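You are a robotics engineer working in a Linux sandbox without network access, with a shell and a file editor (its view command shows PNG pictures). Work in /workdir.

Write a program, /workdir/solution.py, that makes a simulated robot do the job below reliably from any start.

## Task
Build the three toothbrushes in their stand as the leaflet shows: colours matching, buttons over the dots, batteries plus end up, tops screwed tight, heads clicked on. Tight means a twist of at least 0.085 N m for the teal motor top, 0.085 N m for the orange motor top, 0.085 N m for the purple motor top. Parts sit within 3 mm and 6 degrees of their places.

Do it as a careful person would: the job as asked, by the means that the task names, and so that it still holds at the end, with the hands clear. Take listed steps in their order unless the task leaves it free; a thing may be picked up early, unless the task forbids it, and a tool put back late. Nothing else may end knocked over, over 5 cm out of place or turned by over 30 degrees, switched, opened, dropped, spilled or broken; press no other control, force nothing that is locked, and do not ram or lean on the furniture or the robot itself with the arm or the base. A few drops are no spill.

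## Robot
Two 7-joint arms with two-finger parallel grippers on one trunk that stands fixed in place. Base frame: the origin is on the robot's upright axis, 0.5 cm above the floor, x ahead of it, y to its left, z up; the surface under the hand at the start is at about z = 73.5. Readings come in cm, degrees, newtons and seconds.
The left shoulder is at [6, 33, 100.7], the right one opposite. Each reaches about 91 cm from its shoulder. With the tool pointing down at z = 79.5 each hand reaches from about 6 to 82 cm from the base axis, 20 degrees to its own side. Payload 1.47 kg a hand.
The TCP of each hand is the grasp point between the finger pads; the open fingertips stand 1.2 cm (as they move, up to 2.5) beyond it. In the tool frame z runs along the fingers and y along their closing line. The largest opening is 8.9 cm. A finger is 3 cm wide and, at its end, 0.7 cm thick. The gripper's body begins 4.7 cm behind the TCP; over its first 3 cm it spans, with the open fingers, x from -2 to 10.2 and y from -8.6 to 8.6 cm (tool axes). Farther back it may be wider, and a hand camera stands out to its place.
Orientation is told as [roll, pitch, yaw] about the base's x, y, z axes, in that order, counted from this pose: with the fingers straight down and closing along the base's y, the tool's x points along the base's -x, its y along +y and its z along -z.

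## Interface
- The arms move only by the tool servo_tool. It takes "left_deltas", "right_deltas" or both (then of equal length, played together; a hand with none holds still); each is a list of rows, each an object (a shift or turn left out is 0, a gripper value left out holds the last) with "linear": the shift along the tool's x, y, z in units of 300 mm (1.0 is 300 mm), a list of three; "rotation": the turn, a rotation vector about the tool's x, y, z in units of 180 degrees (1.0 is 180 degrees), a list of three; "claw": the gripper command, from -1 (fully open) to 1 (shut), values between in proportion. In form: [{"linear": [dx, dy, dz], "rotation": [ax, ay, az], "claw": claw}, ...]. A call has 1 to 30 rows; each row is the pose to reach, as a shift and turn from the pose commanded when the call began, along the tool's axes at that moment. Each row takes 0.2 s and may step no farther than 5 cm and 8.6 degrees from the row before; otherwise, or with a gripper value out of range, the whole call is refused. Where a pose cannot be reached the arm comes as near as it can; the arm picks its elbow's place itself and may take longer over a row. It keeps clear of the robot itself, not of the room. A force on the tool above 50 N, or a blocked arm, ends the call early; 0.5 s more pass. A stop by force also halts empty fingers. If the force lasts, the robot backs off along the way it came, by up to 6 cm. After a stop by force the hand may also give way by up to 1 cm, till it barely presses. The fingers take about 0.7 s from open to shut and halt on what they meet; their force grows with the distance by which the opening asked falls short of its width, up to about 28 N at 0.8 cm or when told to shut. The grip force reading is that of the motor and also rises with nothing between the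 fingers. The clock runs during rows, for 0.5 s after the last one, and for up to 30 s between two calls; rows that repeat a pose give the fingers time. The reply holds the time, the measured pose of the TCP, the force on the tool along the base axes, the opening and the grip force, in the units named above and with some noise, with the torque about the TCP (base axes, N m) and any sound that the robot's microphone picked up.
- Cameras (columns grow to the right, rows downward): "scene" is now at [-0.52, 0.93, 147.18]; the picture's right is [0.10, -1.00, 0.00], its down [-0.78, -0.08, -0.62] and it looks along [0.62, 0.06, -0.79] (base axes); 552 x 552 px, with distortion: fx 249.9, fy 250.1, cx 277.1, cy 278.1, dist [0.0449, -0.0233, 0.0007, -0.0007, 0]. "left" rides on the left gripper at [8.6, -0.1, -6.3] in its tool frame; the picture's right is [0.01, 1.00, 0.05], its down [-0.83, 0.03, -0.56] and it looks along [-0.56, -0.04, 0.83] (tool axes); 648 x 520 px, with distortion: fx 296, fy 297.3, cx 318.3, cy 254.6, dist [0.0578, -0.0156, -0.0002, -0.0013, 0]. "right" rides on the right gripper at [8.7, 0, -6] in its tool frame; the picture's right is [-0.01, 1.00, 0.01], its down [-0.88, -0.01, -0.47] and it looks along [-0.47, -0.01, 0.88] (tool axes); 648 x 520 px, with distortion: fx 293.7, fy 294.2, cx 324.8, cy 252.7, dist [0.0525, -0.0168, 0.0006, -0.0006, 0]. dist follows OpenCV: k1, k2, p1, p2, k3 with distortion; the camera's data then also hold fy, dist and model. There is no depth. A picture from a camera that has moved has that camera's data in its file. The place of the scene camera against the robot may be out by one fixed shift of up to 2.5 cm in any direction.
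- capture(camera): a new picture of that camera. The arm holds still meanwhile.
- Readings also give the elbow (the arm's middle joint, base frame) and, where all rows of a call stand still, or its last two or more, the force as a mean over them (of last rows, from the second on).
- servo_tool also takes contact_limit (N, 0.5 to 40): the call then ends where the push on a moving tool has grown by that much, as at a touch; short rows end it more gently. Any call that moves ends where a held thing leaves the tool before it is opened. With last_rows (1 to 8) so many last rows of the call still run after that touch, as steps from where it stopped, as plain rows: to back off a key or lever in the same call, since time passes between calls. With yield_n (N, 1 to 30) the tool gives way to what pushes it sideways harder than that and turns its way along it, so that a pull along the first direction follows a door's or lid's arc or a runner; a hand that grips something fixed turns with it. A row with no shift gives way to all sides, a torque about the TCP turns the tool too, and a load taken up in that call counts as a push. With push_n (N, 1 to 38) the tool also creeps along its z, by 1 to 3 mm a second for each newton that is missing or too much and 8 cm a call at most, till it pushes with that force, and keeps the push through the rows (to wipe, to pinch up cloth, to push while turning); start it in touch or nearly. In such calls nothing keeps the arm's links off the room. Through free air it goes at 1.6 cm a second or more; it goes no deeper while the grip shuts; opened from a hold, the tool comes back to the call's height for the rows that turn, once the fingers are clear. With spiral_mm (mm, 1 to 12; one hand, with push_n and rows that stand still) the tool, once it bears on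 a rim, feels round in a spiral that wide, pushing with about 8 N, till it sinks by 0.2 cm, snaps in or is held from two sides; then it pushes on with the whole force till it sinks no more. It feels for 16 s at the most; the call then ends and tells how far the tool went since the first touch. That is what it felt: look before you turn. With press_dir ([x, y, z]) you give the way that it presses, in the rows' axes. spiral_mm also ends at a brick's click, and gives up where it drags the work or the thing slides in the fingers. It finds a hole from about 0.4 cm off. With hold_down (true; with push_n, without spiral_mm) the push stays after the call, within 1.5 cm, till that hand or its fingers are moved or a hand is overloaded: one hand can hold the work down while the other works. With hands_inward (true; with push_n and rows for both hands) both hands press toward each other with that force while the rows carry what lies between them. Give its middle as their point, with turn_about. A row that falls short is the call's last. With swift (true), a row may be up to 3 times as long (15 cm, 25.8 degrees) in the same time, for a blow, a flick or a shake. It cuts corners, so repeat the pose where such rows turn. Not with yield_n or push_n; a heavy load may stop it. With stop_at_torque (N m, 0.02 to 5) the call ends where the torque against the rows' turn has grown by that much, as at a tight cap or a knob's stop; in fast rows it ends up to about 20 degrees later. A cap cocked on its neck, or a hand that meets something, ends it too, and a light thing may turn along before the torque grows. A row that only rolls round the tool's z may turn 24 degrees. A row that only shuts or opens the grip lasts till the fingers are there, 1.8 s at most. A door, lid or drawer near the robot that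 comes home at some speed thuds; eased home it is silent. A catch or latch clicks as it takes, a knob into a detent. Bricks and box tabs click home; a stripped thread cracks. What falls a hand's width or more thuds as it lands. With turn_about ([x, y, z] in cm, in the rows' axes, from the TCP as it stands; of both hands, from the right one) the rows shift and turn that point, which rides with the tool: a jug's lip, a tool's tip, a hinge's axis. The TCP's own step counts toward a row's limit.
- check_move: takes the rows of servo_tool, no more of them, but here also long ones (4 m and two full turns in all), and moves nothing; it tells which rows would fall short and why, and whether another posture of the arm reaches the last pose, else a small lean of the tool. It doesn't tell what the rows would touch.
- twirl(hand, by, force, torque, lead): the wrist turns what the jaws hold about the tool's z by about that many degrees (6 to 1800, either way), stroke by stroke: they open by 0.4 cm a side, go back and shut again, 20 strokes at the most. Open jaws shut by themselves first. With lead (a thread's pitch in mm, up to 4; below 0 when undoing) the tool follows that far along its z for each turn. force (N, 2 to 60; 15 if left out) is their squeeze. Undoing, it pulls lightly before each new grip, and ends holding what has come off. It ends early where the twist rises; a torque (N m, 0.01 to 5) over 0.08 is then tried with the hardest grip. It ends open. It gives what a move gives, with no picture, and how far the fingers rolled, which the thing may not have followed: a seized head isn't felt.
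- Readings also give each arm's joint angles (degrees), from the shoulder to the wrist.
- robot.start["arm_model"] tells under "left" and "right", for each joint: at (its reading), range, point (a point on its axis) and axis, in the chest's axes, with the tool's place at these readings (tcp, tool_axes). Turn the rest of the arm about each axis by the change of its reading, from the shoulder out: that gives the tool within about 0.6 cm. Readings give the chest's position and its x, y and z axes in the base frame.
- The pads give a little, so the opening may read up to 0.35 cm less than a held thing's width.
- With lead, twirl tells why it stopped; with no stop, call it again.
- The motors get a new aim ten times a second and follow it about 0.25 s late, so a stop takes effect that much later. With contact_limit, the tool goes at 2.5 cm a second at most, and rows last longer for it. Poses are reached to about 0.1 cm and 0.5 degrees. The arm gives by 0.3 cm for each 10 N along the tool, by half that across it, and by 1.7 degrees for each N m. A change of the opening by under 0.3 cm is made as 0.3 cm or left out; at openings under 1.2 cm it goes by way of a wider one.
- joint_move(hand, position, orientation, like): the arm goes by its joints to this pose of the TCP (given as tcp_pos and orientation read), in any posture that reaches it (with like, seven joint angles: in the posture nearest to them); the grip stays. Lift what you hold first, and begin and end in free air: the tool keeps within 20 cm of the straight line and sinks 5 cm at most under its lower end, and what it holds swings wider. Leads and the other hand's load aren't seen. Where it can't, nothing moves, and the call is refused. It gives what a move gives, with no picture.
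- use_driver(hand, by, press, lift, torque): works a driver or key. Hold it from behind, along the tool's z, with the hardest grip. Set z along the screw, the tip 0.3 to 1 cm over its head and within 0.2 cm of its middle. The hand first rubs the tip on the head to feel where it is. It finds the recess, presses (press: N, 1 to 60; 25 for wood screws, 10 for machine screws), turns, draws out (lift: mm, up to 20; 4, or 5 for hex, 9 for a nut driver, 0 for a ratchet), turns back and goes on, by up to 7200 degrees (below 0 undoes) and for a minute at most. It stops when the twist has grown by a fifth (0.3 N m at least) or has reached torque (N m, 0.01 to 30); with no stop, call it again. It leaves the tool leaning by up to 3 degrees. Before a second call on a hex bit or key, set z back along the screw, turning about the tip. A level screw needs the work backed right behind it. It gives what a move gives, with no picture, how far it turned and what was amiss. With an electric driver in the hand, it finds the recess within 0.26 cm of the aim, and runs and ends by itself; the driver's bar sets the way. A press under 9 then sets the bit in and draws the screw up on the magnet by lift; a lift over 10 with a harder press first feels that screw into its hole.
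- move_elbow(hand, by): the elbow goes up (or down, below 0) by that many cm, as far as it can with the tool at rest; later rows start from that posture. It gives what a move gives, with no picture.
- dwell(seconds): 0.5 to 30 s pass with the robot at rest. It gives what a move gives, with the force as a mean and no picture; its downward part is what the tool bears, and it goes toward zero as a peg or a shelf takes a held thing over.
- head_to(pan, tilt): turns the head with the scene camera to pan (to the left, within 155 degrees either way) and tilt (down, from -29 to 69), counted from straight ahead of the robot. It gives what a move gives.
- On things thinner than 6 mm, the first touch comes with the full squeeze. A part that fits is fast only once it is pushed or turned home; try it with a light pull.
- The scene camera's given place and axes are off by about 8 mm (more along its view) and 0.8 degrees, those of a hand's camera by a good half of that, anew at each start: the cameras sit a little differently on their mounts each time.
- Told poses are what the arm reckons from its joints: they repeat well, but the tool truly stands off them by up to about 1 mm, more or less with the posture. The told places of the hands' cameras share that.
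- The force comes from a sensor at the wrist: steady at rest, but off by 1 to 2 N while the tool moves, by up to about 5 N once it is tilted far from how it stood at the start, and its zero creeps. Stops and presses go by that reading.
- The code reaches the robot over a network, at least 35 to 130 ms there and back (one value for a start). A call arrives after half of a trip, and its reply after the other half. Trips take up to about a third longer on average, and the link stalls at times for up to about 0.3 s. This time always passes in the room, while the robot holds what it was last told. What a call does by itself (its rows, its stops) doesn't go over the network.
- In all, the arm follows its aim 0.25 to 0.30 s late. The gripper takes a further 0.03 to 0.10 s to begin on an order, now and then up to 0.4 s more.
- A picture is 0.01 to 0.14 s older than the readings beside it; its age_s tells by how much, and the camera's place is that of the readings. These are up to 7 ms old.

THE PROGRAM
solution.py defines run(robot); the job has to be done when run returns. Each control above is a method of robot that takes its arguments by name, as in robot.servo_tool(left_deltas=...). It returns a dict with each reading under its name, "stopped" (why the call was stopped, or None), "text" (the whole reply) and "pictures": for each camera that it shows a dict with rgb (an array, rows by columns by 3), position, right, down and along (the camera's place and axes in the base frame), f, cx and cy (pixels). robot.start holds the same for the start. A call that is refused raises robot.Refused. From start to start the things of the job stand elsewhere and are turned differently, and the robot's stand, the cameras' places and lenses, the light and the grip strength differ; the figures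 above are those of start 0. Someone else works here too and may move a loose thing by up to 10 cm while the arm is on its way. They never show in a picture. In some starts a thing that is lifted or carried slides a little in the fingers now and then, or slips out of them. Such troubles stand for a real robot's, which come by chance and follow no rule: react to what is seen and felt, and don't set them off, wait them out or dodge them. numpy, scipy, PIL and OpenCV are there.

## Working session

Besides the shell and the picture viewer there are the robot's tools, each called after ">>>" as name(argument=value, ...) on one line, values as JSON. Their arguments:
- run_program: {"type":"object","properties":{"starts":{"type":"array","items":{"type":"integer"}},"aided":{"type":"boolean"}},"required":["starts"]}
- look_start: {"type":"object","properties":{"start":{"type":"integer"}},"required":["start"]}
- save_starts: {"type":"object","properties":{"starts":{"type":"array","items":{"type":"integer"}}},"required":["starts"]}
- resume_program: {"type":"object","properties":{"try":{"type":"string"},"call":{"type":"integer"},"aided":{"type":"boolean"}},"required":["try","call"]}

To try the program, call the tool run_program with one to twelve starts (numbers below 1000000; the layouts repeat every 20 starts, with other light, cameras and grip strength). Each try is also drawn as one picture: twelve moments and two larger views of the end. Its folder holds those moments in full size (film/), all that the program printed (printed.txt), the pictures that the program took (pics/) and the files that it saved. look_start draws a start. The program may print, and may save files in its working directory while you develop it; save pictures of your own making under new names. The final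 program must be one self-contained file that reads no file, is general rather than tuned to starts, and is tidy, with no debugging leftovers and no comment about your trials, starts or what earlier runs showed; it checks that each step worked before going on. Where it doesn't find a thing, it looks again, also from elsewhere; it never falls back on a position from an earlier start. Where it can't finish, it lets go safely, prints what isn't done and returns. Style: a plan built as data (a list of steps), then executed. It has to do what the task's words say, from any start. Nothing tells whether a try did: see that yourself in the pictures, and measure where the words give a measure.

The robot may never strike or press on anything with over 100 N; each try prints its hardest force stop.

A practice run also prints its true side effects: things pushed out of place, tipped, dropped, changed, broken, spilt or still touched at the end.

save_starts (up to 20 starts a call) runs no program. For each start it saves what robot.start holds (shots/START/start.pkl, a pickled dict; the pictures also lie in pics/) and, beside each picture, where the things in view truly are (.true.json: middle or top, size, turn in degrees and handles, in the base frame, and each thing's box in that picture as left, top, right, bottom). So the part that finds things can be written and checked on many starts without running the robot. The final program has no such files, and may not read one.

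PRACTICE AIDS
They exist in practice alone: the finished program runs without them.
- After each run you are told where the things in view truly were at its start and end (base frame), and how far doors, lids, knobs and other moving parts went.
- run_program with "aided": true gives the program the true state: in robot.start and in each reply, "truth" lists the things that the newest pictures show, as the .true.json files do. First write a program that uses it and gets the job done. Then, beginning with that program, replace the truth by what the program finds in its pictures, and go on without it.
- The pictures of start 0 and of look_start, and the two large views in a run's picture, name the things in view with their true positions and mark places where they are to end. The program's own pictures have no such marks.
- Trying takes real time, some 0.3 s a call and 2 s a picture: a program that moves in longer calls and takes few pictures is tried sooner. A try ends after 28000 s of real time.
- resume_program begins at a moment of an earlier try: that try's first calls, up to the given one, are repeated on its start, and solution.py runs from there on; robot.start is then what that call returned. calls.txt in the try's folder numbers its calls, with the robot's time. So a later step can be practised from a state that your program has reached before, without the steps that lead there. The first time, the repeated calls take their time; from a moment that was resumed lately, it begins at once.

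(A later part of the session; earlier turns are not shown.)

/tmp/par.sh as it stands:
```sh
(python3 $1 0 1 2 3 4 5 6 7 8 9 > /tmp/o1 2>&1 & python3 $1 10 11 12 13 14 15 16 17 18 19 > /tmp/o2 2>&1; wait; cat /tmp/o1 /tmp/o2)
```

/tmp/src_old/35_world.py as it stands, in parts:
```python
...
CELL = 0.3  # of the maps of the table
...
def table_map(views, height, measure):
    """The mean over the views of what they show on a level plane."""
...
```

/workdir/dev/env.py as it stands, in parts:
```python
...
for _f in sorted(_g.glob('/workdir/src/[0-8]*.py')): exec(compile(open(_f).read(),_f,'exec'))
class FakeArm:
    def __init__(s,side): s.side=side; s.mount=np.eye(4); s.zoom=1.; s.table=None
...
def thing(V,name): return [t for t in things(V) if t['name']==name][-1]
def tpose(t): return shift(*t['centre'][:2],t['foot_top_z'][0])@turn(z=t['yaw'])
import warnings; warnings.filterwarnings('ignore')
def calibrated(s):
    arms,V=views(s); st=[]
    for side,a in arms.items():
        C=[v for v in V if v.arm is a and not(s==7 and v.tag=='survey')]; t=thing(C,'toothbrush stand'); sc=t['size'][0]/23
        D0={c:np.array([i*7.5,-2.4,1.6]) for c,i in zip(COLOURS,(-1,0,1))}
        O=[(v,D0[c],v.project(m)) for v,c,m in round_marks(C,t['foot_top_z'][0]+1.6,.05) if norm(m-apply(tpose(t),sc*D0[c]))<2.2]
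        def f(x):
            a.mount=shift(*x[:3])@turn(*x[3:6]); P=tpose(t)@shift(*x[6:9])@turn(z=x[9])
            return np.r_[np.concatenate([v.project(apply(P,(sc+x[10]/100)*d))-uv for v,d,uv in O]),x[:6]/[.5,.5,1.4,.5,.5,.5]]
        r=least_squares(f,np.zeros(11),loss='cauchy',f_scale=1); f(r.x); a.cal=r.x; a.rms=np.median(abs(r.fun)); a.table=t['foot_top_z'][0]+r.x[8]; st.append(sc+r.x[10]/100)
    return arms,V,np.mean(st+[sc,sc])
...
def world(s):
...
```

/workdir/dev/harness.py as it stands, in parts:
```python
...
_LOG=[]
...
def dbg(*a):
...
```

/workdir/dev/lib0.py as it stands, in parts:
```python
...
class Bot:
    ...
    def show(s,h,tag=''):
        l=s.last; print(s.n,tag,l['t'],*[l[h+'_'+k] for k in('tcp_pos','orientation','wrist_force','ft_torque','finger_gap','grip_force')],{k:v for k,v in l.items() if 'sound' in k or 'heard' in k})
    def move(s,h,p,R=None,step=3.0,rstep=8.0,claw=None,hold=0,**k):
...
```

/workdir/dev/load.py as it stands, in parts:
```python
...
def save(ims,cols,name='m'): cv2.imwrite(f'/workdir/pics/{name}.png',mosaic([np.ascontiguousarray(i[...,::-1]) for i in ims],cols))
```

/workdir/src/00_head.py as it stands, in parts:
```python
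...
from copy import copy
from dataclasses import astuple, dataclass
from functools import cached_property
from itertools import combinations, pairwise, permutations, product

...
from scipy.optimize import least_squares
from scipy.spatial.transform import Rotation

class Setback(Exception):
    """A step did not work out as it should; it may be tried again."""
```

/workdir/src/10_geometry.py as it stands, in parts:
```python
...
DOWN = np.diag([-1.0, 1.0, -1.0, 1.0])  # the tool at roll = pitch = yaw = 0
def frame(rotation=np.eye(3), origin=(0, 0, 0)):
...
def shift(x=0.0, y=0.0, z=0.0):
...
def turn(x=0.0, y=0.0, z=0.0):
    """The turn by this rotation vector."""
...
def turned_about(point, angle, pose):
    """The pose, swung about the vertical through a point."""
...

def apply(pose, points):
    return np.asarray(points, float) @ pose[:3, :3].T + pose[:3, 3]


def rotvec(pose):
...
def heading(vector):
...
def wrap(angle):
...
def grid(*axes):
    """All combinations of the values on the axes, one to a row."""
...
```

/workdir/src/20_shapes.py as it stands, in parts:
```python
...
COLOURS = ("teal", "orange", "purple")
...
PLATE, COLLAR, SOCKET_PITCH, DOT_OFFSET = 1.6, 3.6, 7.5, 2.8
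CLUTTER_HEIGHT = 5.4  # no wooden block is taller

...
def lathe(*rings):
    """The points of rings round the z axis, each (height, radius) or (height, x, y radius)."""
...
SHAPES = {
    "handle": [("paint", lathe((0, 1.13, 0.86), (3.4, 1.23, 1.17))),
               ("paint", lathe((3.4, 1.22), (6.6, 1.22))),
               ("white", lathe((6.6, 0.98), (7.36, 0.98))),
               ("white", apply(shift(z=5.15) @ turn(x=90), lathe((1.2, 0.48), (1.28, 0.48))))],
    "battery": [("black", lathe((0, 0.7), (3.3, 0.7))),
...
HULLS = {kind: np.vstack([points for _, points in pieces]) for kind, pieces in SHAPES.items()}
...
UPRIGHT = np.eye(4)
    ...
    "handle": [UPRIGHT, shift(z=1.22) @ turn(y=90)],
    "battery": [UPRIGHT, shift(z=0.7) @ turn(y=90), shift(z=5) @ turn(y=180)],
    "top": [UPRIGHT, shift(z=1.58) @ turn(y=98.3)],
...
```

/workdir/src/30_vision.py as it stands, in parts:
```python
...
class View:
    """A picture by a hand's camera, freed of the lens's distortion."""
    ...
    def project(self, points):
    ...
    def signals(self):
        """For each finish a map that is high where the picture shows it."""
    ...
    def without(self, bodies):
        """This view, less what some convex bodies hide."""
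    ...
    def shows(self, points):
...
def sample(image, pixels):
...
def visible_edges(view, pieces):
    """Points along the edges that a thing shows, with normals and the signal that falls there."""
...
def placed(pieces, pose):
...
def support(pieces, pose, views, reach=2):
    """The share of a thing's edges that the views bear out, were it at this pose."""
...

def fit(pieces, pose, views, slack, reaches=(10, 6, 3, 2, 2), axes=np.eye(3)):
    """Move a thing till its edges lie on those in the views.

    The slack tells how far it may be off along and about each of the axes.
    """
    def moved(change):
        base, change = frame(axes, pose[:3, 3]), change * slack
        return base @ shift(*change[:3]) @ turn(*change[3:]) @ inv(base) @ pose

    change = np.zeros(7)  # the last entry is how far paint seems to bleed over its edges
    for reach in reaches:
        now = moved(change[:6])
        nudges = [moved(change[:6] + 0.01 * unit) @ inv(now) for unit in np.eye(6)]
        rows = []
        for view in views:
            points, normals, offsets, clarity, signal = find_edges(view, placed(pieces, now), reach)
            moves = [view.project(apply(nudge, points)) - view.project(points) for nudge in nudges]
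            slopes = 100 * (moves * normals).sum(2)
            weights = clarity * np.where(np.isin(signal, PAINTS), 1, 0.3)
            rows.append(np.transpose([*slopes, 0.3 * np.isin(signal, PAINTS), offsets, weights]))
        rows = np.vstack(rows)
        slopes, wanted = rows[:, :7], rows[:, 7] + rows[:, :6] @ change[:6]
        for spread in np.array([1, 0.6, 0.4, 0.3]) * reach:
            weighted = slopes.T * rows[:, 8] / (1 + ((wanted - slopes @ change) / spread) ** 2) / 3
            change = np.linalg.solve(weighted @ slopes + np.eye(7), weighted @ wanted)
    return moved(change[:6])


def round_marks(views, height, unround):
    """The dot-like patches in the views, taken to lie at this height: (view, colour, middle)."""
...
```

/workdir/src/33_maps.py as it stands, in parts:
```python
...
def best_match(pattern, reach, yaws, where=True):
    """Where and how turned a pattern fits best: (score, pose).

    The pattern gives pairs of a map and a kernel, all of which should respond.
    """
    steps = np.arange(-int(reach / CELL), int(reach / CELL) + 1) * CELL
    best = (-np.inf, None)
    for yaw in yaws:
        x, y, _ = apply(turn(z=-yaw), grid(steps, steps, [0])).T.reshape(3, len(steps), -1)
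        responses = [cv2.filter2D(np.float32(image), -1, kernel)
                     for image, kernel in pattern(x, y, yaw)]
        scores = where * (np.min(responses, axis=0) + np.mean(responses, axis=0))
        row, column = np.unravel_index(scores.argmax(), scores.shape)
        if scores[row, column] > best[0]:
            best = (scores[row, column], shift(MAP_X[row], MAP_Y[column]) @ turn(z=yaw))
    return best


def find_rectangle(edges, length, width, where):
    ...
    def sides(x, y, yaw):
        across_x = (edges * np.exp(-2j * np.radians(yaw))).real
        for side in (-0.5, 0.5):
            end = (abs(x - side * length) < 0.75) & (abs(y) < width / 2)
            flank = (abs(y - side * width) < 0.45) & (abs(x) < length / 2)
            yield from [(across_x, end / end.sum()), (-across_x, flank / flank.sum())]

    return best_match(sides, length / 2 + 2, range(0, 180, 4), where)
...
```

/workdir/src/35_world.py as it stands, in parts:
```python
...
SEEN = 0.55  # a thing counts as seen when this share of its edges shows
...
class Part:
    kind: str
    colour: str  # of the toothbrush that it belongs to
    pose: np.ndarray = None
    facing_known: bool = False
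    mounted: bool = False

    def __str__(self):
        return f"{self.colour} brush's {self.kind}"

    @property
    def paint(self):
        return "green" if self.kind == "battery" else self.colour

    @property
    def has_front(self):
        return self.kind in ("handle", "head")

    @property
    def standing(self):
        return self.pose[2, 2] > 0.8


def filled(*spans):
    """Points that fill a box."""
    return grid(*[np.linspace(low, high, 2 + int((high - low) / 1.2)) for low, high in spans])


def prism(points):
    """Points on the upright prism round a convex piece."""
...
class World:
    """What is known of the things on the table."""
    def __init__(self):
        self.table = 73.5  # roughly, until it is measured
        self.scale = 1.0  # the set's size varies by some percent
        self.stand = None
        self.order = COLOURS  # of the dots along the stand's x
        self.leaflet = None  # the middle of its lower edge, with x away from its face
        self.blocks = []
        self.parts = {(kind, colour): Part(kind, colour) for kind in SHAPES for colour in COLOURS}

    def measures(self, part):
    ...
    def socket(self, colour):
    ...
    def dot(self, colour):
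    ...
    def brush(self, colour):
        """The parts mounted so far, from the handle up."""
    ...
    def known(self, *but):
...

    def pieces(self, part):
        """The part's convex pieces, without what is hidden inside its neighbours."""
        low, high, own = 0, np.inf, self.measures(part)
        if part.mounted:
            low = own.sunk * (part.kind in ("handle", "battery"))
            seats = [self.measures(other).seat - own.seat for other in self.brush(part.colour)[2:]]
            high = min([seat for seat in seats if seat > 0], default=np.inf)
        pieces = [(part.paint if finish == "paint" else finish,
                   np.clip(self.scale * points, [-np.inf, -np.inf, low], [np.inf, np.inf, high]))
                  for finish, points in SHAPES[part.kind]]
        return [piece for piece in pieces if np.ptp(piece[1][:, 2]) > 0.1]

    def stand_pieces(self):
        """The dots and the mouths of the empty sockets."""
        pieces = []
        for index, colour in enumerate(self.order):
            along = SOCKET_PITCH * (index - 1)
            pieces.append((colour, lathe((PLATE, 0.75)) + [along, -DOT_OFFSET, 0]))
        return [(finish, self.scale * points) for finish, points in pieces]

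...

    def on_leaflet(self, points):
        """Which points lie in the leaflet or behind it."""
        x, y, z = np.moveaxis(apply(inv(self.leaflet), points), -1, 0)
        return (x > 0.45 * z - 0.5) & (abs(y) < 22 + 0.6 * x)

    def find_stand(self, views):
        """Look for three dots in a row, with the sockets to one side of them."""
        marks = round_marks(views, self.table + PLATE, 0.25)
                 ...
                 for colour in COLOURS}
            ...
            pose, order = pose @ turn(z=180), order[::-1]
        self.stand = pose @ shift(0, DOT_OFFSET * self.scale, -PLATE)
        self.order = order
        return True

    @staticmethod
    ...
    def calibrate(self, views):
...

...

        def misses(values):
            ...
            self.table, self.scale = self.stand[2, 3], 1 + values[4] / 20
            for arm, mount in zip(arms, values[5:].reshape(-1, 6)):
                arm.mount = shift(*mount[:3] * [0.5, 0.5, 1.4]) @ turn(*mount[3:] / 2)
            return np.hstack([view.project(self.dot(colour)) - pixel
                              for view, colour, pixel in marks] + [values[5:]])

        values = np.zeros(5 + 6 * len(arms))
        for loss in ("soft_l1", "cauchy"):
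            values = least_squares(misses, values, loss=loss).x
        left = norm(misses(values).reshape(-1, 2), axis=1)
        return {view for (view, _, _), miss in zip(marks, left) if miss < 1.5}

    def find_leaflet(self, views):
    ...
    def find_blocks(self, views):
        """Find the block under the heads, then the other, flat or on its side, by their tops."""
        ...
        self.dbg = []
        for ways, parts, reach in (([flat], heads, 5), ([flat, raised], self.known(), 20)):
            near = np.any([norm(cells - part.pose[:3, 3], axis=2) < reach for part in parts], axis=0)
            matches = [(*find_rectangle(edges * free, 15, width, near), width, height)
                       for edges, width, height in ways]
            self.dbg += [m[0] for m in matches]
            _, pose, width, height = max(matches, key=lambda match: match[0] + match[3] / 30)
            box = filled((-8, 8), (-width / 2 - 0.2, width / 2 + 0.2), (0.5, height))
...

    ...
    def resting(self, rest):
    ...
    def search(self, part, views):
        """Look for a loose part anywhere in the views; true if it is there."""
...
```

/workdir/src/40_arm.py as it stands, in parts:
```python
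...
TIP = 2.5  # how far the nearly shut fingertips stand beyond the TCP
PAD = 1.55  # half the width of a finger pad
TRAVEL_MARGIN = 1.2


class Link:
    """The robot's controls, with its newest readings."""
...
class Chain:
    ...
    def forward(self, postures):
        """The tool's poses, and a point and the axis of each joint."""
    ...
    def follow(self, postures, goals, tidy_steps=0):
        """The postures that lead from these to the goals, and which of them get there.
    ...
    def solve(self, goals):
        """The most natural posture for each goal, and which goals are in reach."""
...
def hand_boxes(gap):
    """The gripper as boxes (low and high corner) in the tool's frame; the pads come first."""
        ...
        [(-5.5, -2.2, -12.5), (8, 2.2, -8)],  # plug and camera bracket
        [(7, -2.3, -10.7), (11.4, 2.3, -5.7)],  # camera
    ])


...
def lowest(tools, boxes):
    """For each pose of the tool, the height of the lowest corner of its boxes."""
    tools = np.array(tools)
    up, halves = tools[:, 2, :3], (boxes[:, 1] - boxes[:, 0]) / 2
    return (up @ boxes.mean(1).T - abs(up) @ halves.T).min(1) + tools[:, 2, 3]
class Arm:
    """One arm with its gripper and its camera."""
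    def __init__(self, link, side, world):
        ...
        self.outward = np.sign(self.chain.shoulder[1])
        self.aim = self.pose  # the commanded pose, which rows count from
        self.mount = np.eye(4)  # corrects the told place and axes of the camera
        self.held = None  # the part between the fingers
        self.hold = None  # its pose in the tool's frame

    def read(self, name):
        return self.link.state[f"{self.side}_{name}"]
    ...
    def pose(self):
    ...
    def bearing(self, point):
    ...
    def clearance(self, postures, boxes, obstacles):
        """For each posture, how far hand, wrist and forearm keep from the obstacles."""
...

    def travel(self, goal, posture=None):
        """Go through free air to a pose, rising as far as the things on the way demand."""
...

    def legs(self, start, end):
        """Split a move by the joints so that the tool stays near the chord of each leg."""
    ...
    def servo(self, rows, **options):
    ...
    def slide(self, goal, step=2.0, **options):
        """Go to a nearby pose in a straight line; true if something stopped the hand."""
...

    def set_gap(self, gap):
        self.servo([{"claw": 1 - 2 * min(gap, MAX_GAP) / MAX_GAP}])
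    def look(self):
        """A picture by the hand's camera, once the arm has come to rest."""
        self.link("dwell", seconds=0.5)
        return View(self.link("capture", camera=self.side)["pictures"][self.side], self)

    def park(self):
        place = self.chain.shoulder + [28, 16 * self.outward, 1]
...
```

View /workdir/pics/m.png

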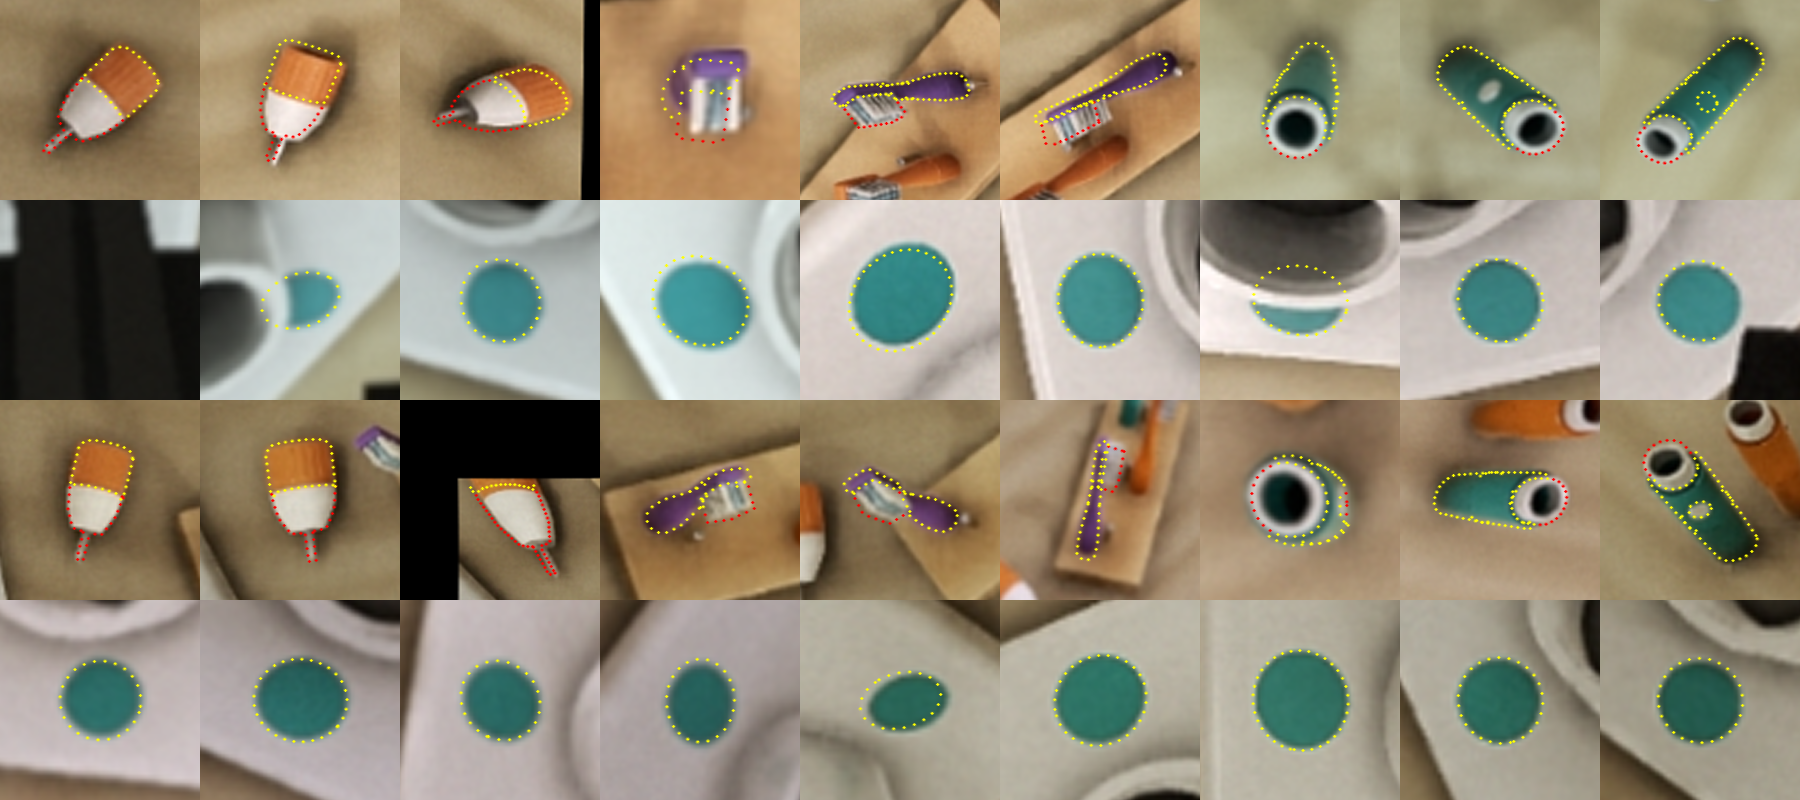

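```bash
cd /workdir && cat > /tmp/b.py <<'E'
import sys,time; sys.path.insert(0,'/workdir/dev')
from env import *
for s in map(int,sys.argv[1:]):
  if s==7: continue
  w,arms,V=world(s); st=w.stand
  for side,a in arms.items():
    C=[v for v in V if v.arm is a]
    w.stand=st
    M=[(v,c,v.project(m)) for v,c,m in round_marks(C,w.table+1.6,.05) if norm(m-w.dot(c))<2]
    o=[s,side,len(M)]
    for mode in range(4):
        def f(x):
            a.mount=shift(*x[:3])@turn(*x[3:6]); w.stand=st@shift(*x[6:9])@turn(*(x[13:15]*(mode==3)),x[9])
            R=[]
            for v,c,uv in M:
                d=v.project(w.dot(c))-v.centre; r2=((d/v.focal)**2).sum()
                R.append(d*(1+(mode in(1,2))*(x[10]+np.array([1,-1])*x[12]*(mode==2))/100+(mode==2)*x[11]/100*r2)+v.centre-uv)
            return np.r_[np.concatenate(R),x[:6]/[.5,.5,1.4,.5,.5,.5],x[10:]/5]
        r=least_squares(f,np.zeros(15),loss='cauchy'); o+=['|',np.percentile(abs(r.fun),80).round(2)]+[[r.x[6:10]],[r.x[10].round(2)],[r.x[10:13]],[r.x[13:]]][mode]
    print(*o)
E
export OMP_NUM_THREADS=1; bash /tmp/par.sh /tmp/b.py
```

```text
0 left 59 | 0.32 [ 0.04  0.01 -0.02 -0.09] | 0.33 -0.28 | 0.33 [-0.36  0.03  0.03] | 0.32 [-0.   -0.07]
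0 right 55 | 0.33 [-0.03 -0.01  0.01  0.07] | 0.34 0.22 | 0.29 [ 0.13 -0.19  0.14] | 0.33 [-0.    0.03]
1 left 56 | 0.22 [-0.02 -0.03  0.03  0.09] | 0.22 0.2 | 0.23 [ 0.4  -0.24 -0.03] | 0.22 [-0.   -0.01]
1 right 47 | 0.16 [0.05 0.04 0.03 0.11] | 0.16 -0.19 | 0.16 [-0.24 -0.13  0.01] | 0.16 [-0.    0.01]
2 left 52 | 0.24 [ 0.02  0.03 -0.    0.01] | 0.2 -0.69 | 0.2 [-0.46 -0.3  -0.01] | 0.23 [ 0.   -0.08]
2 right 45 | 0.26 [-0.04 -0.04 -0.06  0.09] | 0.26 0.01 | 0.26 [-0.18  0.41  0.07] | 0.26 [0.   0.08]
3 left 44 | 0.18 [-0.04 -0.02 -0.06 -0.36] | 0.18 -0.02 | 0.18 [ 0.15 -0.43 -0.04] | 0.18 [0.   0.11]
3 right 65 | 0.28 [ 0.04  0.02 -0.   -0.11] | 0.29 0.02 | 0.28 [ 0.02 -0.   -0.  ] | 0.28 [-0.   -0.03]
4 left 62 | 0.25 [ 0.04  0.01 -0.08  0.07] | 0.25 -0.2 | 0.24 [-0.19 -0.03  0.01] | 0.25 [0.   0.04]
4 right 70 | 0.29 [-0.1  -0.04  0.01 -0.1 ] | 0.27 0.12 | 0.26 [ 0.28 -0.12  0.05] | 0.3 [-0.   -0.05]
5 left 40 | 0.37 [-0.01  0.   -0.01 -0.01] | 0.37 0.3 | 0.38 [ 0.26 -0.06  0.02] | 0.38 [-0.    0.02]
5 right 34 | 0.24 [ 0.05 -0.    0.06 -0.07] | 0.23 -0.36 | 0.21 [-0.33 -0.29  0.01] | 0.23 [0.   0.12]
6 left 88 | 0.43 [ 0.02  0.   -0.01 -0.01] | 0.44 -0.06 | 0.35 [ 0.24 -0.46  0.07] | 0.42 [-0.   -0.14]
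6 right 66 | 0.26 [-0.06 -0.04 -0.05 -0.09] | 0.24 0.29 | 0.24 [ 0.18  0.14 -0.02] | 0.26 [-0.   -0.16]
8 left 58 | 0.28 [ 0.03 -0.02 -0.01 -0.08] | 0.29 -0.07 | 0.27 [ 0.11 -0.06 -0.09] | 0.29 [-0.    0.09]
8 right 65 | 0.29 [-0.02  0.02 -0.03 -0.11] | 0.32 0.16 | 0.28 [0.11 0.23 0.07] | 0.29 [0.   0.04]
9 left 54 | 0.17 [-0.01 -0.04  0.02  0.02] | 0.17 0.01 | 0.13 [ 0.09 -0.12  0.05] | 0.16 [-0.    0.03]
9 right 73 | 0.3 [ 0.01  0.02 -0.01 -0.02] | 0.28 0.29 | 0.27 [ 0.33  0.16 -0.02] | 0.29 [ 0.   -0.03]
10 left 64 | 0.25 [ 0.01  0.   -0.    0.03] | 0.25 0.54 | 0.24 [ 0.51  0.02 -0.05] | 0.25 [ 0.   -0.01]
10 right 62 | 0.28 [-0.01 -0.   -0.01 -0.05] | 0.26 0.11 | 0.26 [ 0.14 -0.05  0.01] | 0.27 [-0.   -0.14]
11 left 43 | 0.15 [ 0.06 -0.   -0.    0.22] | 0.15 0.11 | 0.16 [ 0.15  0.51 -0.02] | 0.15 [ 0.   -0.01]
11 right 56 | 0.17 [-0.04  0.01 -0.01  0.11] | 0.15 -0.16 | 0.16 [-0.17 -0.06  0.06] | 0.17 [ 0.   -0.02]
12 left 69 | 0.29 [-0.02 -0.02  0.05  0.03] | 0.27 0.27 | 0.25 [ 0.26 -0.01 -0.05] | 0.29 [-0.   -0.03]
12 right 93 | 0.31 [ 0.01  0.01 -0.   -0.06] | 0.3 0.13 | 0.3 [0.01 0.2  0.04] | 0.29 [0.   0.12]
13 left 77 | 0.6 [-0.03  0.01 -0.03 -0.07] | 0.6 -0.02 | 0.59 [-0.   -0.07 -0.01] | 0.57 [-0.    0.14]
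13 right 67 | 0.23 [ 0.01 -0.01  0.02  0.  ] | 0.23 -0.0 | 0.23 [ 0.15 -0.12 -0.  ] | 0.23 [-0.   -0.07]
14 left 49 | 0.27 [ 0.02  0.05 -0.08 -0.27] | 0.26 1.29 | 0.22 [0.49 0.66 0.04] | 0.27 [0.   0.08]
14 right 52 | 0.56 [-0.1  -0.11  0.03 -0.21] | 0.53 -0.32 | 0.56 [-0.33  0.42  0.02] | 0.56 [-0.   -0.09]
15 left 51 | 0.21 [-0.01 -0.01 -0.01  0.02] | 0.17 -0.57 | 0.16 [-0.54  0.08  0.11] | 0.21 [ 0.   -0.08]
15 right 47 | 0.27 [ 0.02  0.01 -0.01 -0.07] | 0.27 0.21 | 0.29 [ 0.27 -0.07 -0.07] | 0.28 [-0.   -0.05]
16 left 46 | 0.34 [ 0.08 -0.02  0.02 -0.24] | 0.34 -0.14 | 0.33 [ 0.17 -0.23 -0.09] | 0.3 [0.   0.15]
16 right 43 | 0.22 [-0.07  0.02 -0.15  0.11] | 0.21 0.42 | 0.21 [ 0.61 -0.64 -0.04] | 0.21 [-0.    0.07]
17 left 66 | 0.26 [ 0.08  0.02 -0.12 -0.  ] | 0.28 -0.23 | 0.28 [-0.22 -0.02 -0.01] | 0.2 [ 0.   -0.24]
17 right 48 | 0.27 [-0.05 -0.    0.04 -0.18] | 0.27 0.11 | 0.25 [ 0.08 -0.12 -0.11] | 0.27 [-0.    0.03]
18 left 52 | 0.22 [ 0.02 -0.01 -0.01  0.  ] | 0.21 0.35 | 0.19 [0.13 0.12 0.04] | 0.21 [ 0.   -0.06]
18 right 90 | 0.26 [-0.02  0.02 -0.02  0.06] | 0.26 -0.02 | 0.25 [ 0.13 -0.22  0.01] | 0.25 [ 0.   -0.03]
19 left 42 | 0.27 [-0.02  0.    0.    0.08] | 0.28 0.6 | 0.28 [0.58 0.08 0.  ] | 0.27 [ 0.   -0.03]
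19 right 53 | 0.25 [ 0.03 -0.    0.02 -0.06] | 0.26 0.11 | 0.22 [ 0.51 -0.31 -0.13] | 0.26 [0.   0.06]
```

```bash
cd /workdir && python3 - <<'E'
p='/workdir/src/35_world.py'; s=open(p).read()
s=s.replace('''            for arm, mount in zip(arms, values[5:].reshape(-1, 6)):
                arm.mount = shift(*mount[:3] * [0.5, 0.5, 1.4]) @ turn(*mount[3:] / 2)
            return np.hstack([view.project(self.dot(colour)) - pixel
                              for view, colour, pixel in marks] + [values[5:]])

        values = np.zeros(5 + 6 * len(arms))
''','''            sags = {}  # each arm also stands a little off its readings
            for arm, (place, axes, sag) in zip(arms, values[5:].reshape(-1, 3, 3)):
                arm.mount, sags[arm] = shift(*place * [0.5, 0.5, 1.4]) @ turn(*axes / 2), sag / 10
            return np.hstack([view.project(self.dot(colour) + sags[view.arm]) - pixel
                              for view, colour, pixel in marks] + [values[5:]])

        values = np.zeros(5 + 9 * len(arms))
''')
s=s.replace("left = norm(misses(values).reshape(-1, 2), axis=1)","left = norm(misses(values)[:2 * len(marks)].reshape(-1, 2), axis=1)")
open(p,'w').write(s)
E
export OMP_NUM_THREADS=1; bash /tmp/par.sh /tmp/a.py | sed 's/leaf \[[^]]*\]//; s/|\(ha\|to\|ba\) ..\/..//g' | paste - -
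cat > /tmp/b.py <<'E'
import sys,time; sys.path.insert(0,'/workdir/dev')
from env import *
ims=[]
for s in (2,9,12,14):
    w,arms,V=world(s); S=[v for v in V if v.tag=='survey']
    for h in (1.4,4.9):
        Z=table_map(S,w.table+h,edginess)
        im=cv2.cvtColor(np.uint8(np.dstack([np.degrees(np.angle(Z))%360/2,np.full(Z.shape,160),np.clip(abs(Z)*500,0,255)])),cv2.COLOR_HSV2RGB)
        for B in w.blocks:
            cv2.polylines(im,[cv2.convexHull(np.int32(np.c_[(B[:,1]+72)/CELL,(B[:,0]-12)/CELL]))],True,(255,255,255))
        ims.append(im[::-1,::-1])
save(ims,4)
E
python3 /tmp/b.py
```

```text
0|he 96/44|he 93/35|he 96/38	0 [-0.03 -0.05  0.04] -0.5 [5, 6] 0.999 1  0.0 0.1 True 0.3 True [0.55 0.68 0.22] 21
1|he 96/38|he 84/32|he 92/43	1 [-0.04 -0.08 -0.  ] -0.1 [6, 5] 1.0 1  0.0 0.3 True 0.2 True [0.37 0.59 0.21] 22
2|he 94/41|he 93/34|he 96/41	2 [-0.03 -0.03  0.03] -0.4 [6, 6] 0.998 1  -1.0 0.2 True 3.2 True [0.16 0.67 0.39] 21
3|he 89/38|he 94/42|he 96/34	3 [ 0.    0.01 -0.01] -0.1 [5, 5] 0.999 1  0.0 0.1 True 0.3 True [0.49 0.8  0.22] 20
4|he 98/40|he 96/28|he 93/30	4 [ 0.03 -0.09 -0.05] 0.2 [6, 5] 1.001 1  0.0 0.2 True 0.3 True [0.27 0.45 0.28] 22
5|he 94/51|he 96/30|he 87/41	5 [-0.02  0.09  0.01] 0.1 [6, 4] 0.995 1  0.0 0.1 True 0.1 True [0.55 0.7  0.21] 21
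6|he 98/48|he 92/36|he 91/35	6 [ 0.01 -0.03  0.05] -0.2 [6, 5] 0.996 1  -1.0 0.4 True 0.1 True [0.3  0.71 0.17] 21
7|he 84/48|he 95/26|he 95/33	7 [-0.04  0.02  0.07] -0.1 [5, 5] 1.001 1  0.0 0.2 True 0.0 True [0.38 0.68 0.32] 21
8|he 96/32|he 97/33|he 96/28	8 [0.09 0.01 0.08] -0.4 [5, 6] 0.997 1  1.0 0.1 True 0.3 True [0.26 0.27 0.33] 21
9|he 95/50|he 93/39|he 96/38	9 [0.06 0.05 0.05] 0.1 [5, 6] 0.999 1  1.0 35.2 False 0.3 True [0.4  0.26 0.22] 21
10|he 96/44|he 94/31|he 95/32	10 [ 0.03  0.04 -0.02] -0.4 [6, 5] 0.998 1  0.0 0.1 True 0.2 True [0.33 0.76 0.27] 22
11|he 94/38|he 94/38|he 98/41	11 [-0.   -0.02 -0.03] -0.3 [5, 5] 1.0 1  0.0 0.4 True 0.1 True [0.58 0.53 0.21] 21
12|he 94/30|he 98/36|he 92/35	12 [ 0.01 -0.01 -0.03] 0.5 [5, 6] 0.999 1  0.0 51.6 True 0.4 True [0.28 0.18 0.21] 22
13|he 95/34|he 94/38|he 95/35	13 [-0.04 -0.    0.12] 0.0 [6, 6] 1.0 1  0.0 0.4 True 0.2 True [0.24 0.53 0.25] 21
14|he 80/38|he 76/37|he 96/43	14 [-0.07 -0.03  0.02] -0.1 [6, 6] 1.002 1  -1.0 0.4 True 4.4 True [0.13 0.67 0.22] 21
15|he 90/42|he 74/32|he 96/31	15 [0.02 0.03 0.04] -0.1 [5, 5] 0.999 1  1.0 0.1 True 0.1 True [0.47 0.63 0.27] 21
16|he 96/36|he 94/28|he 97/27	16 [-0.05  0.09 -0.01] 0.5 [5, 5] 1.001 1  0.0 0.2 True 0.4 True [0.17 0.26 0.28] 21
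17|he 95/42|he 97/37|he 97/41	17 [ 0.03 -0.04  0.04] 0.3 [6, 6] 1.004 1  -2.0 0.4 True 0.2 True [0.25 0.74 0.29] 20
18|he 98/39|he 95/46|he 97/36	18 [ 0.06 -0.02  0.  ] -0.4 [5, 6] 1.0 1  0.0 0.1 True 0.3 True [0.37 0.74 0.19] 22
19|he 97/46|he 93/39|he 91/42	19 [ 0.04 -0.08  0.07] -0.2 [5, 5] 1.003 1  0.0 0.6 True 0.3 True [0.4  0.51 0.2 ] 21
```

View /workdir/pics/m.png

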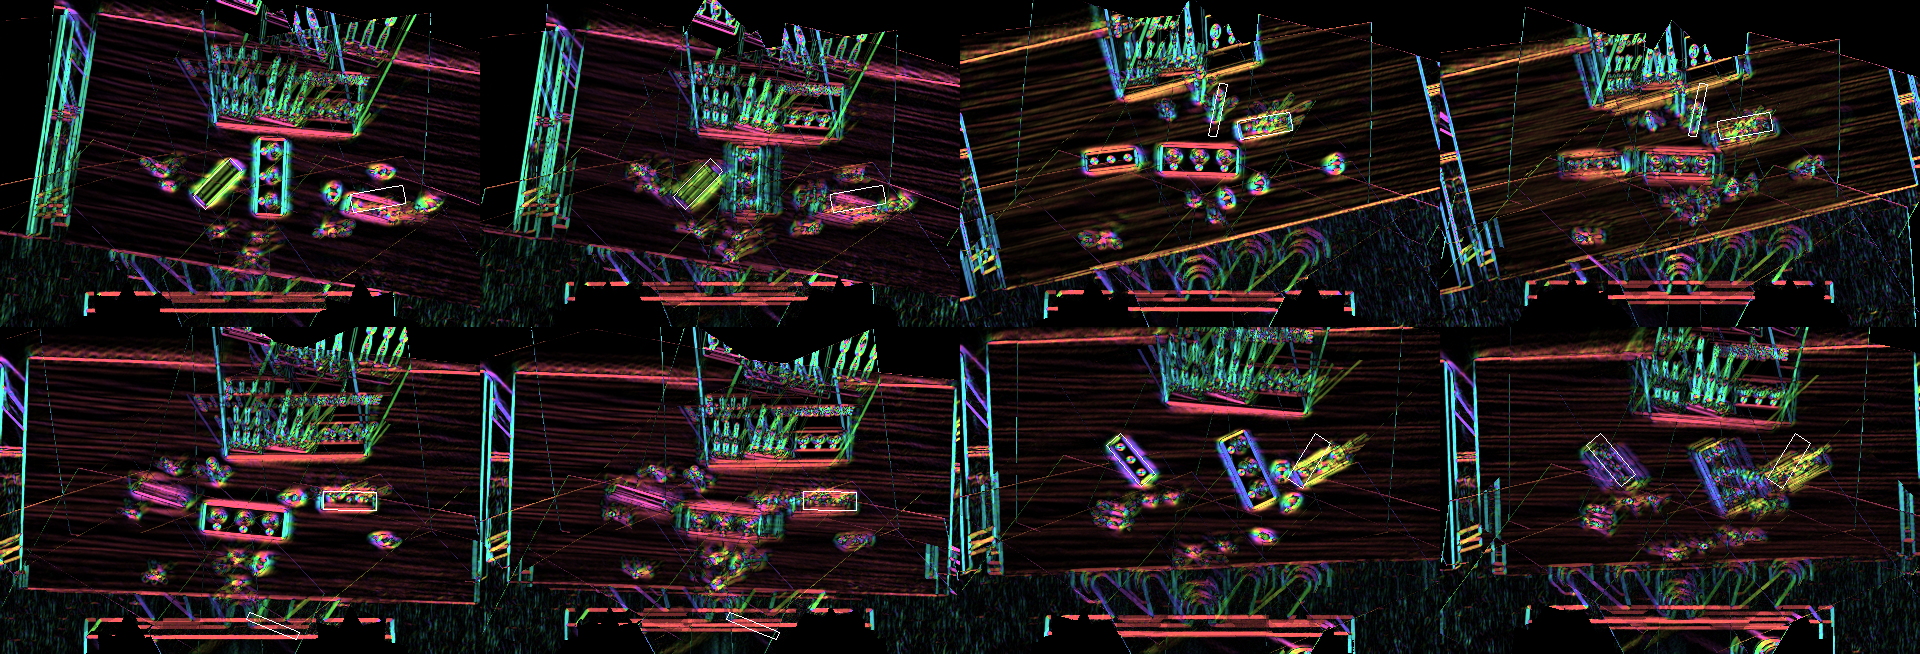

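```bash
cd /workdir && python3 - <<'E'
p='/workdir/src/35_world.py'; s=open(p).read()
s=s.replace('''        for ways, parts, reach in (([flat], heads, 5), ([flat, raised], self.known(), 20)):
            near = np.any([norm(cells - part.pose[:3, 3], axis=2) < reach for part in parts], axis=0)
''','''        for ways, parts, reach in (([flat], heads, 5), ([flat, raised], self.known(), 30)):
            near = np.any([norm(cells - part.pose[:3, 3], axis=2) < reach for part in parts], axis=0)
            near &= (cells[..., 0] > 30) & (abs(cells[..., 1]) < 52)
''')
s=s.replace("match[0] + match[3] / 30","match[0]")
open(p,'w').write(s)
p='/workdir/src/33_maps.py'; s=open(p).read()
s=s.replace('''            yield from [(across_x, end / end.sum()), (-across_x, flank / flank.sum())]
''','''            yield np.maximum(across_x, 0), end / end.sum()
            yield -across_x, flank / flank.sum()
''')
s=s.replace("np.min(responses, axis=0) + np.mean(responses, axis=0)","np.min(responses, axis=0) + np.sum(responses, axis=0) / 2")
open(p,'w').write(s)
E
cat > /tmp/b.py <<'E'
import sys,time; sys.path.insert(0,'/workdir/dev')
from env import *
for s in map(int,sys.argv[1:]):
    w,arms,V=world(s); S=[v for v in V if v.tag=='survey']
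    for k,p in w.parts.items(): p.pose=w.found[k]
    w.find_blocks(S); o=[s]
    for n in('battery block','peg block'):
        t=thing(V,n); b=min(w.blocks,key=lambda b:norm(b.mean(0)-t['centre'])); o+=[norm((b.mean(0)-t['centre'])[:2]).round(1),(np.ptp(b[:,2])>4)==(t['tilt']==90)]
    print(*o,np.ravel(w.dbg),flush=True)
E
export OMP_NUM_THREADS=1; bash /tmp/par.sh /tmp/b.py
```

```text
0 0.1 True 0.4 True [0.92 1.14 0.39]
1 0.0 True 0.3 True [0.74 1.1  0.47]
2 0.2 True 0.8 True [0.66 1.18 0.62]
3 0.1 True 0.3 True [0.86 1.23 0.42]
4 0.2 True 0.1 True [0.72 0.88 0.45]
5 0.1 True 0.1 True [0.9  1.22 0.37]
6 0.1 True 0.1 True [0.71 1.14 0.47]
7 0.2 True 0.0 True [0.68 1.11 0.5 ]
8 0.1 True 0.2 True [0.75 0.56 0.68]
9 0.3 True 0.2 True [0.7  1.02 0.46]
10 0.1 True 0.3 True [0.76 1.24 0.44]
11 0.4 True 0.2 True [0.93 0.87 0.39]
12 0.3 True 0.4 True [0.68 0.41 0.51]
13 0.4 True 0.9 True [0.61 0.93 0.39]
14 0.4 True 0.6 True [0.65 1.1  0.4 ]
15 0.1 True 0.1 True [0.8  1.07 0.45]
16 0.2 True 0.2 True [0.71 0.47 0.52]
17 0.4 True 0.1 True [0.62 1.14 0.47]
18 0.1 True 0.3 True [0.72 1.27 0.43]
19 0.6 True 0.1 True [0.7  0.9  0.41]
```

```bash
cd /workdir && python3 - <<'E'
import re
p='/workdir/src/30_vision.py'; s=open(p).read()
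s=s.replace('''def fit(pieces, pose, views, slack, reaches=(10, 6, 3, 2, 2), axes=np.eye(3)):
    """Move a thing till its edges lie on those in the views.

    The slack tells how far it may be off along and about each of the axes.
    """
    def moved(change):
        base, change = frame(axes, pose[:3, 3]), change * slack
        return base @ shift(*change[:3]) @ turn(*change[3:]) @ inv(base) @ pose

''','''def fit(pieces, pose, views, slack, reaches=(12, 7, 4, 2, 2), pivot=None):
    """Move a thing till its edges lie on those in the views.

    The slack tells how far it may be off along and about each of the pivot's axes.
    """
    def moved(change):
        change = change * slack
        return pivot @ shift(*change[:3]) @ turn(*change[3:]) @ inv(pivot) @ pose

    pivot = shift(*pose[:3, 3]) if pivot is None else pivot
''')
open(p,'w').write(s)

p='/workdir/src/10_geometry.py'; s=open(p).read()
s=s.replace('''def apply(''','''def spun(pose, step):
    """The pose, swung all the way round its vertical in such steps."""
    return [turned_about(pose[:3, 3], angle, pose) for angle in range(0, 360, step)]


def apply(''')
open(p,'w').write(s)

p='/workdir/src/20_shapes.py'; s=open(p).read()
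s=s.replace(", shift(z=5) @ turn(y=180)]","]")
open(p,'w').write(s)

p='/workdir/src/35_world.py'; s=open(p).read()
s=re.sub(r"(        +self\.dbg.*)\n",r"\1  #D\n",s)
s=s.replace("key=lambda match: match[0])","key=lambda match: match[0] + match[3] / 30)")
a=s.index('    def stand_pieces'); b=s.index('    def on_leaflet')
s=s[:a]+'''    def carrier(self, part):
        """The part in or on which this one is mounted."""
        kind = {"battery": "handle", "top": "handle", "head": "top"}.get(part.kind)
        return self.parts.get((kind, part.colour))

    def seat(self, part):
        """The pose at which a part is to end, lined up with the tip of its carrier."""
        seat, carrier = self.socket(part.colour) @ shift(z=self.measures(part).seat), self.carrier(part)
        if carrier:
            seat[:2, 3] = apply(carrier.pose, [0, 0, self.measures(carrier).length])[:2]
        return seat

    def collars(self):
        collar = self.scale * lathe((0, 1.8, 1.43), (COLLAR - PLATE, 1.8, 1.43))[::2]
        return [apply(self.socket(colour), collar) for colour in COLOURS]

    def obstacles(self, *but):
        """Points on everything that the hands have to keep clear of."""
        clouds = [np.zeros((0, 3)), *self.blocks]
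        if self.leaflet is not None:
            face = filled((0, 0), (-22, 22), (0, 30))
            clouds.append(apply(self.leaflet @ shift(-0.5) @ turn(y=25), face))
        if self.stand is not None:
            plate = filled((-11.5, 11.5), (-4.4, 3.6), (0.5, PLATE))
            clouds += [apply(self.stand, self.scale * plate), *self.collars()]
        clouds += [apply(part.pose, prism(points))
                   for part in self.known(*but) for _, points in self.pieces(part)]
        return np.vstack(clouds)

    def free_spots(self, part):
        """Spots on the table among the things, with the room round each."""
        spots = grid(np.arange(26, 76, 2), np.arange(-44, 45, 2))
        spots = spots[[cv2.pointPolygonTest(self.extent, spot, False) > 0 for spot in spots]]
        rooms, _ = KDTree(self.obstacles(part)[:, :2]).query(spots)
        return spots[rooms > 3.5], rooms[rooms > 3.5]

'''+s[b:]
s=s.replace('''    return grid(*[np.linspace(low, high, 2 + int((high - low) / 1.2)) for low, high in spans])''','''    return grid(*[np.linspace(low, high, int(1.9 + (high - low) / 1.2)) for low, high in spans])''')
s=s.replace('''        self.blocks = []
        self.parts''','''        self.blocks = []
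        self.extent = None  # the outline of the area in which the things lie
        self.parts''')
s=s.replace('''        self.stand = pose @ shift(0, DOT_OFFSET * self.scale, -PLATE)
        self.order = order
        return True
''','''        self.move_stand(pose @ shift(0, DOT_OFFSET * self.scale, -PLATE))
        self.order = order
        return True

    def move_stand(self, pose):
        for part in self.known():
            if part.mounted:
                part.pose = pose @ inv(self.stand) @ part.pose
        self.stand = pose

    def confirm_stand(self, views, *hiding):
        """Refine the stand's pose by its dots; false if they are in sight but not there."""
        dots = [(colour, self.scale * lathe((0, 0.73)) + apply(inv(self.stand), self.dot(colour)))
                for colour in COLOURS]
        hiding = [*hiding, *self.collars(), *map(self.body, self.known())]
        views = [view.without(hiding) for view in views]
        pose = fit(dots, self.stand, views, np.array([0.3, 0.3, 0, 0, 0, 1]))
        in_sight = sum(len(visible_edges(view, placed(dots, pose))[0]) for view in views)
        dbg('stand', in_sight, support(dots, pose, views), (inv(self.stand) @ pose)[:2, 3], rotvec(inv(self.stand) @ pose)[2], versus_stand(pose, self))  #D
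        if support(dots, pose, views) < SEEN:
            return in_sight < 15
        self.move_stand(pose)
        return True
''')
s=s.replace('''    def pieces(self, part):''','''    def body(self, part):
        return apply(part.pose, self.scale * HULLS[part.kind])

    def pieces(self, part):''')
s+='''
    def find_things(self, views):
        self.find_leaflet(views)
        for part in self.parts.values():
            if part.pose is None:
                self.search(part, views)
        self.find_blocks(views)
        points = self.obstacles()
        self.extent = cv2.convexHull(np.float32(points[points[:, 2] < self.table + 2, :2]))

    def clear_views(self, part, views, *hiding):
        """The views without the things that stand between the camera and a part."""
        def nearer(view):
            far = norm((self.middle(part) - view.place)[:2]) - 1
            return [self.body(other) for other in self.known(part)
                    if norm((self.middle(other) - view.place)[:2]) < far]

        return [view.without([*hiding, *nearer(view)]) for view in views]

    def confirm(self, part, views, slack, *hiding):
        """Refine a part's pose; false if the views do not show it thereabouts."""
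        pieces, views = self.pieces(part), self.clear_views(part, views, *hiding)
        pose = fit(pieces, part.pose, views, slack)
        dbg('confirm', part, len(views), support(pieces, pose, views), 'moved', (pose - part.pose)[:3, 3], rotvec(pose @ inv(part.pose)), versus(part, pose, self))  #D
        if support(pieces, pose, views) < SEEN:
            return False
        part.pose = pose
        return True

    def find_front(self, part, views):
        """Turn a standing part's pose till its button or bristles are where the views show them."""
        pieces, views = self.pieces(part), self.clear_views(part, views)
        poses = spun(part.pose, 15)
        scores = np.array([support(pieces, pose, views, 4) for pose in poses])
        part.pose = fit(pieces, poses[scores.argmax()], views, self.slack(part, 0.3), (6, 4, 2, 2))
        part.facing_known = part.kind == "head" or self.shows_button(part, views)
        dbg('front', part, part.facing_known, versus(part, part.pose, self))  #D

    def shows_button(self, handle, views):
        spots = apply(handle.pose, self.scale * grid([0], [-1.25], (5.15, 4.2, 6.1)))
        for view in views:
            if view.shows(spots).all() and apply(inv(handle.pose), view.place)[1] < -3:
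                button, *paint = sample(view.signals[handle.colour], view.project(spots))
                if button < min(paint) - 0.08:
                    return True
        return False
'''
open(p,'w').write(s)

p='/workdir/src/00_head.py'; s=open(p).read()
s=s.replace('import astuple, dataclass','import astuple, dataclass, replace').replace('from scipy.spatial.transform','from scipy.spatial import KDTree\nfrom scipy.spatial.transform').replace('combinations, ','')
open(p,'w').write(s)

p='/workdir/src/40_arm.py'; s=open(p).read()
s=s.replace("[(7, -2.3, -10.7), (11.4, 2.3, -5.7)]","[(7, -2.4, -10.7), (11.9, 2.4, -5.7)]")
a=s.index('    def travel('); b=s.index('    def legs(')
s=s[:a]+'''    def rate(self, tools, boxes, obstacles, lift=0.0):
        """How awkward each pose of the tool is (infinite if impossible), and the postures above."""
        tools = np.reshape(tools, (-1, 4, 4))
        costs, postures = np.full(len(tools), np.inf), np.zeros((len(tools), 7))
        likely = ((norm(tools[:, :3, 3] - 28 * tools[:, :3, 2] - self.chain.shoulder, axis=1) < 72)
                  & (lowest(tools, boxes[:4]) > self.world.table + 0.1)
                  & (lowest(tools, boxes[4:]) > self.world.table + 0.8))
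        if likely.any():
            low, reached = self.chain.solve(tools[likely])
            high, lifted = self.chain.follow(low, shift(z=lift) @ tools[likely])
            room = np.minimum(*(self.clearance(end, boxes, obstacles) for end in (low, high)))
            spare = np.minimum(high - self.chain.low, self.chain.high - high).min(1)
            straight_wrist = np.minimum(abs(low[:, 5]), abs(high[:, 5]))
            cost = (np.maximum(2 - room, 0) ** 2 + np.maximum(1 - spare / 15, 0)
                    + np.maximum(2 - straight_wrist / 10, 0) + abs(high[:, 2]) / 60)
            costs[likely] = np.where(reached & lifted & (room > 0.25), cost, np.inf)
            postures[likely] = high
        for tool in self.failed:
            costs += 3 * (abs((tools - tool)[:, :3] / [0.3, 0.3, 0.3, 9]).max((1, 2)) < 1)
        return costs, postures

    def travel(self, goal, posture=None):
        """Go through free air to a pose, rising as far as the things on the way demand."""
        self.failed.append(goal)
        if posture is None:
            (posture,), (reached,) = self.chain.solve([goal])
            if not reached:
                raise Setback(f"a pose is out of the {self.side} hand's reach")
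        for floor in CLUTTER_HEIGHT + np.array([1, 4.5, 8, 12, 17, 23]):
            ends = [self.raised(end, floor) for end in (self.posture, posture)]
            if self.is_free(*ends):
                break
        else:
            raise Setback(f"the {self.side} hand has no free way")
        stops = [stop for start, end in pairwise([self.posture, *ends, posture])
                 if start is not end and not np.allclose(start, end) for stop in self.legs(start, end)]
        for tool, stop in zip([*self.chain.forward(np.array(stops))[0][:-1], goal], stops):
            angles = Rotation.from_matrix((tool @ DOWN)[:3, :3]).as_euler("xyz", degrees=True)
            reply = self.link("joint_move", hand=self.side, position=tool[:3, 3].tolist(),
                              orientation=angles.tolist(), like=stop.tolist())
            self.aim = self.pose if reply["stopped"] else tool
            if reply["stopped"]:
                raise Setback(f"the {self.side} hand was stopped: {reply['stopped']}")
        self.failed.pop()

    def raised(self, posture, floor):
        """The posture, lifted till the hand and its load are this far over the table."""
        tools = self.chain.forward(posture[None])[0]
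        rise = self.world.table + floor - lowest(tools, self.boxes())[0]
        if rise < 0.8:
            return posture
        lifted, _ = self.chain.follow([posture], shift(z=rise) @ tools)
        return np.clip(lifted[0], self.chain.low, self.chain.high)

    def is_free(self, start, end):
        path = np.linspace(start, end, 3 + int(abs(end - start).max() / 2.5))
        height = lowest(self.chain.forward(path)[0], self.boxes()).min() - self.world.table
        room = self.clearance(path, self.boxes(), self.world.obstacles())
        return height > CLUTTER_HEIGHT - 0.3 and room.min() > TRAVEL_MARGIN

'''+s[b:]
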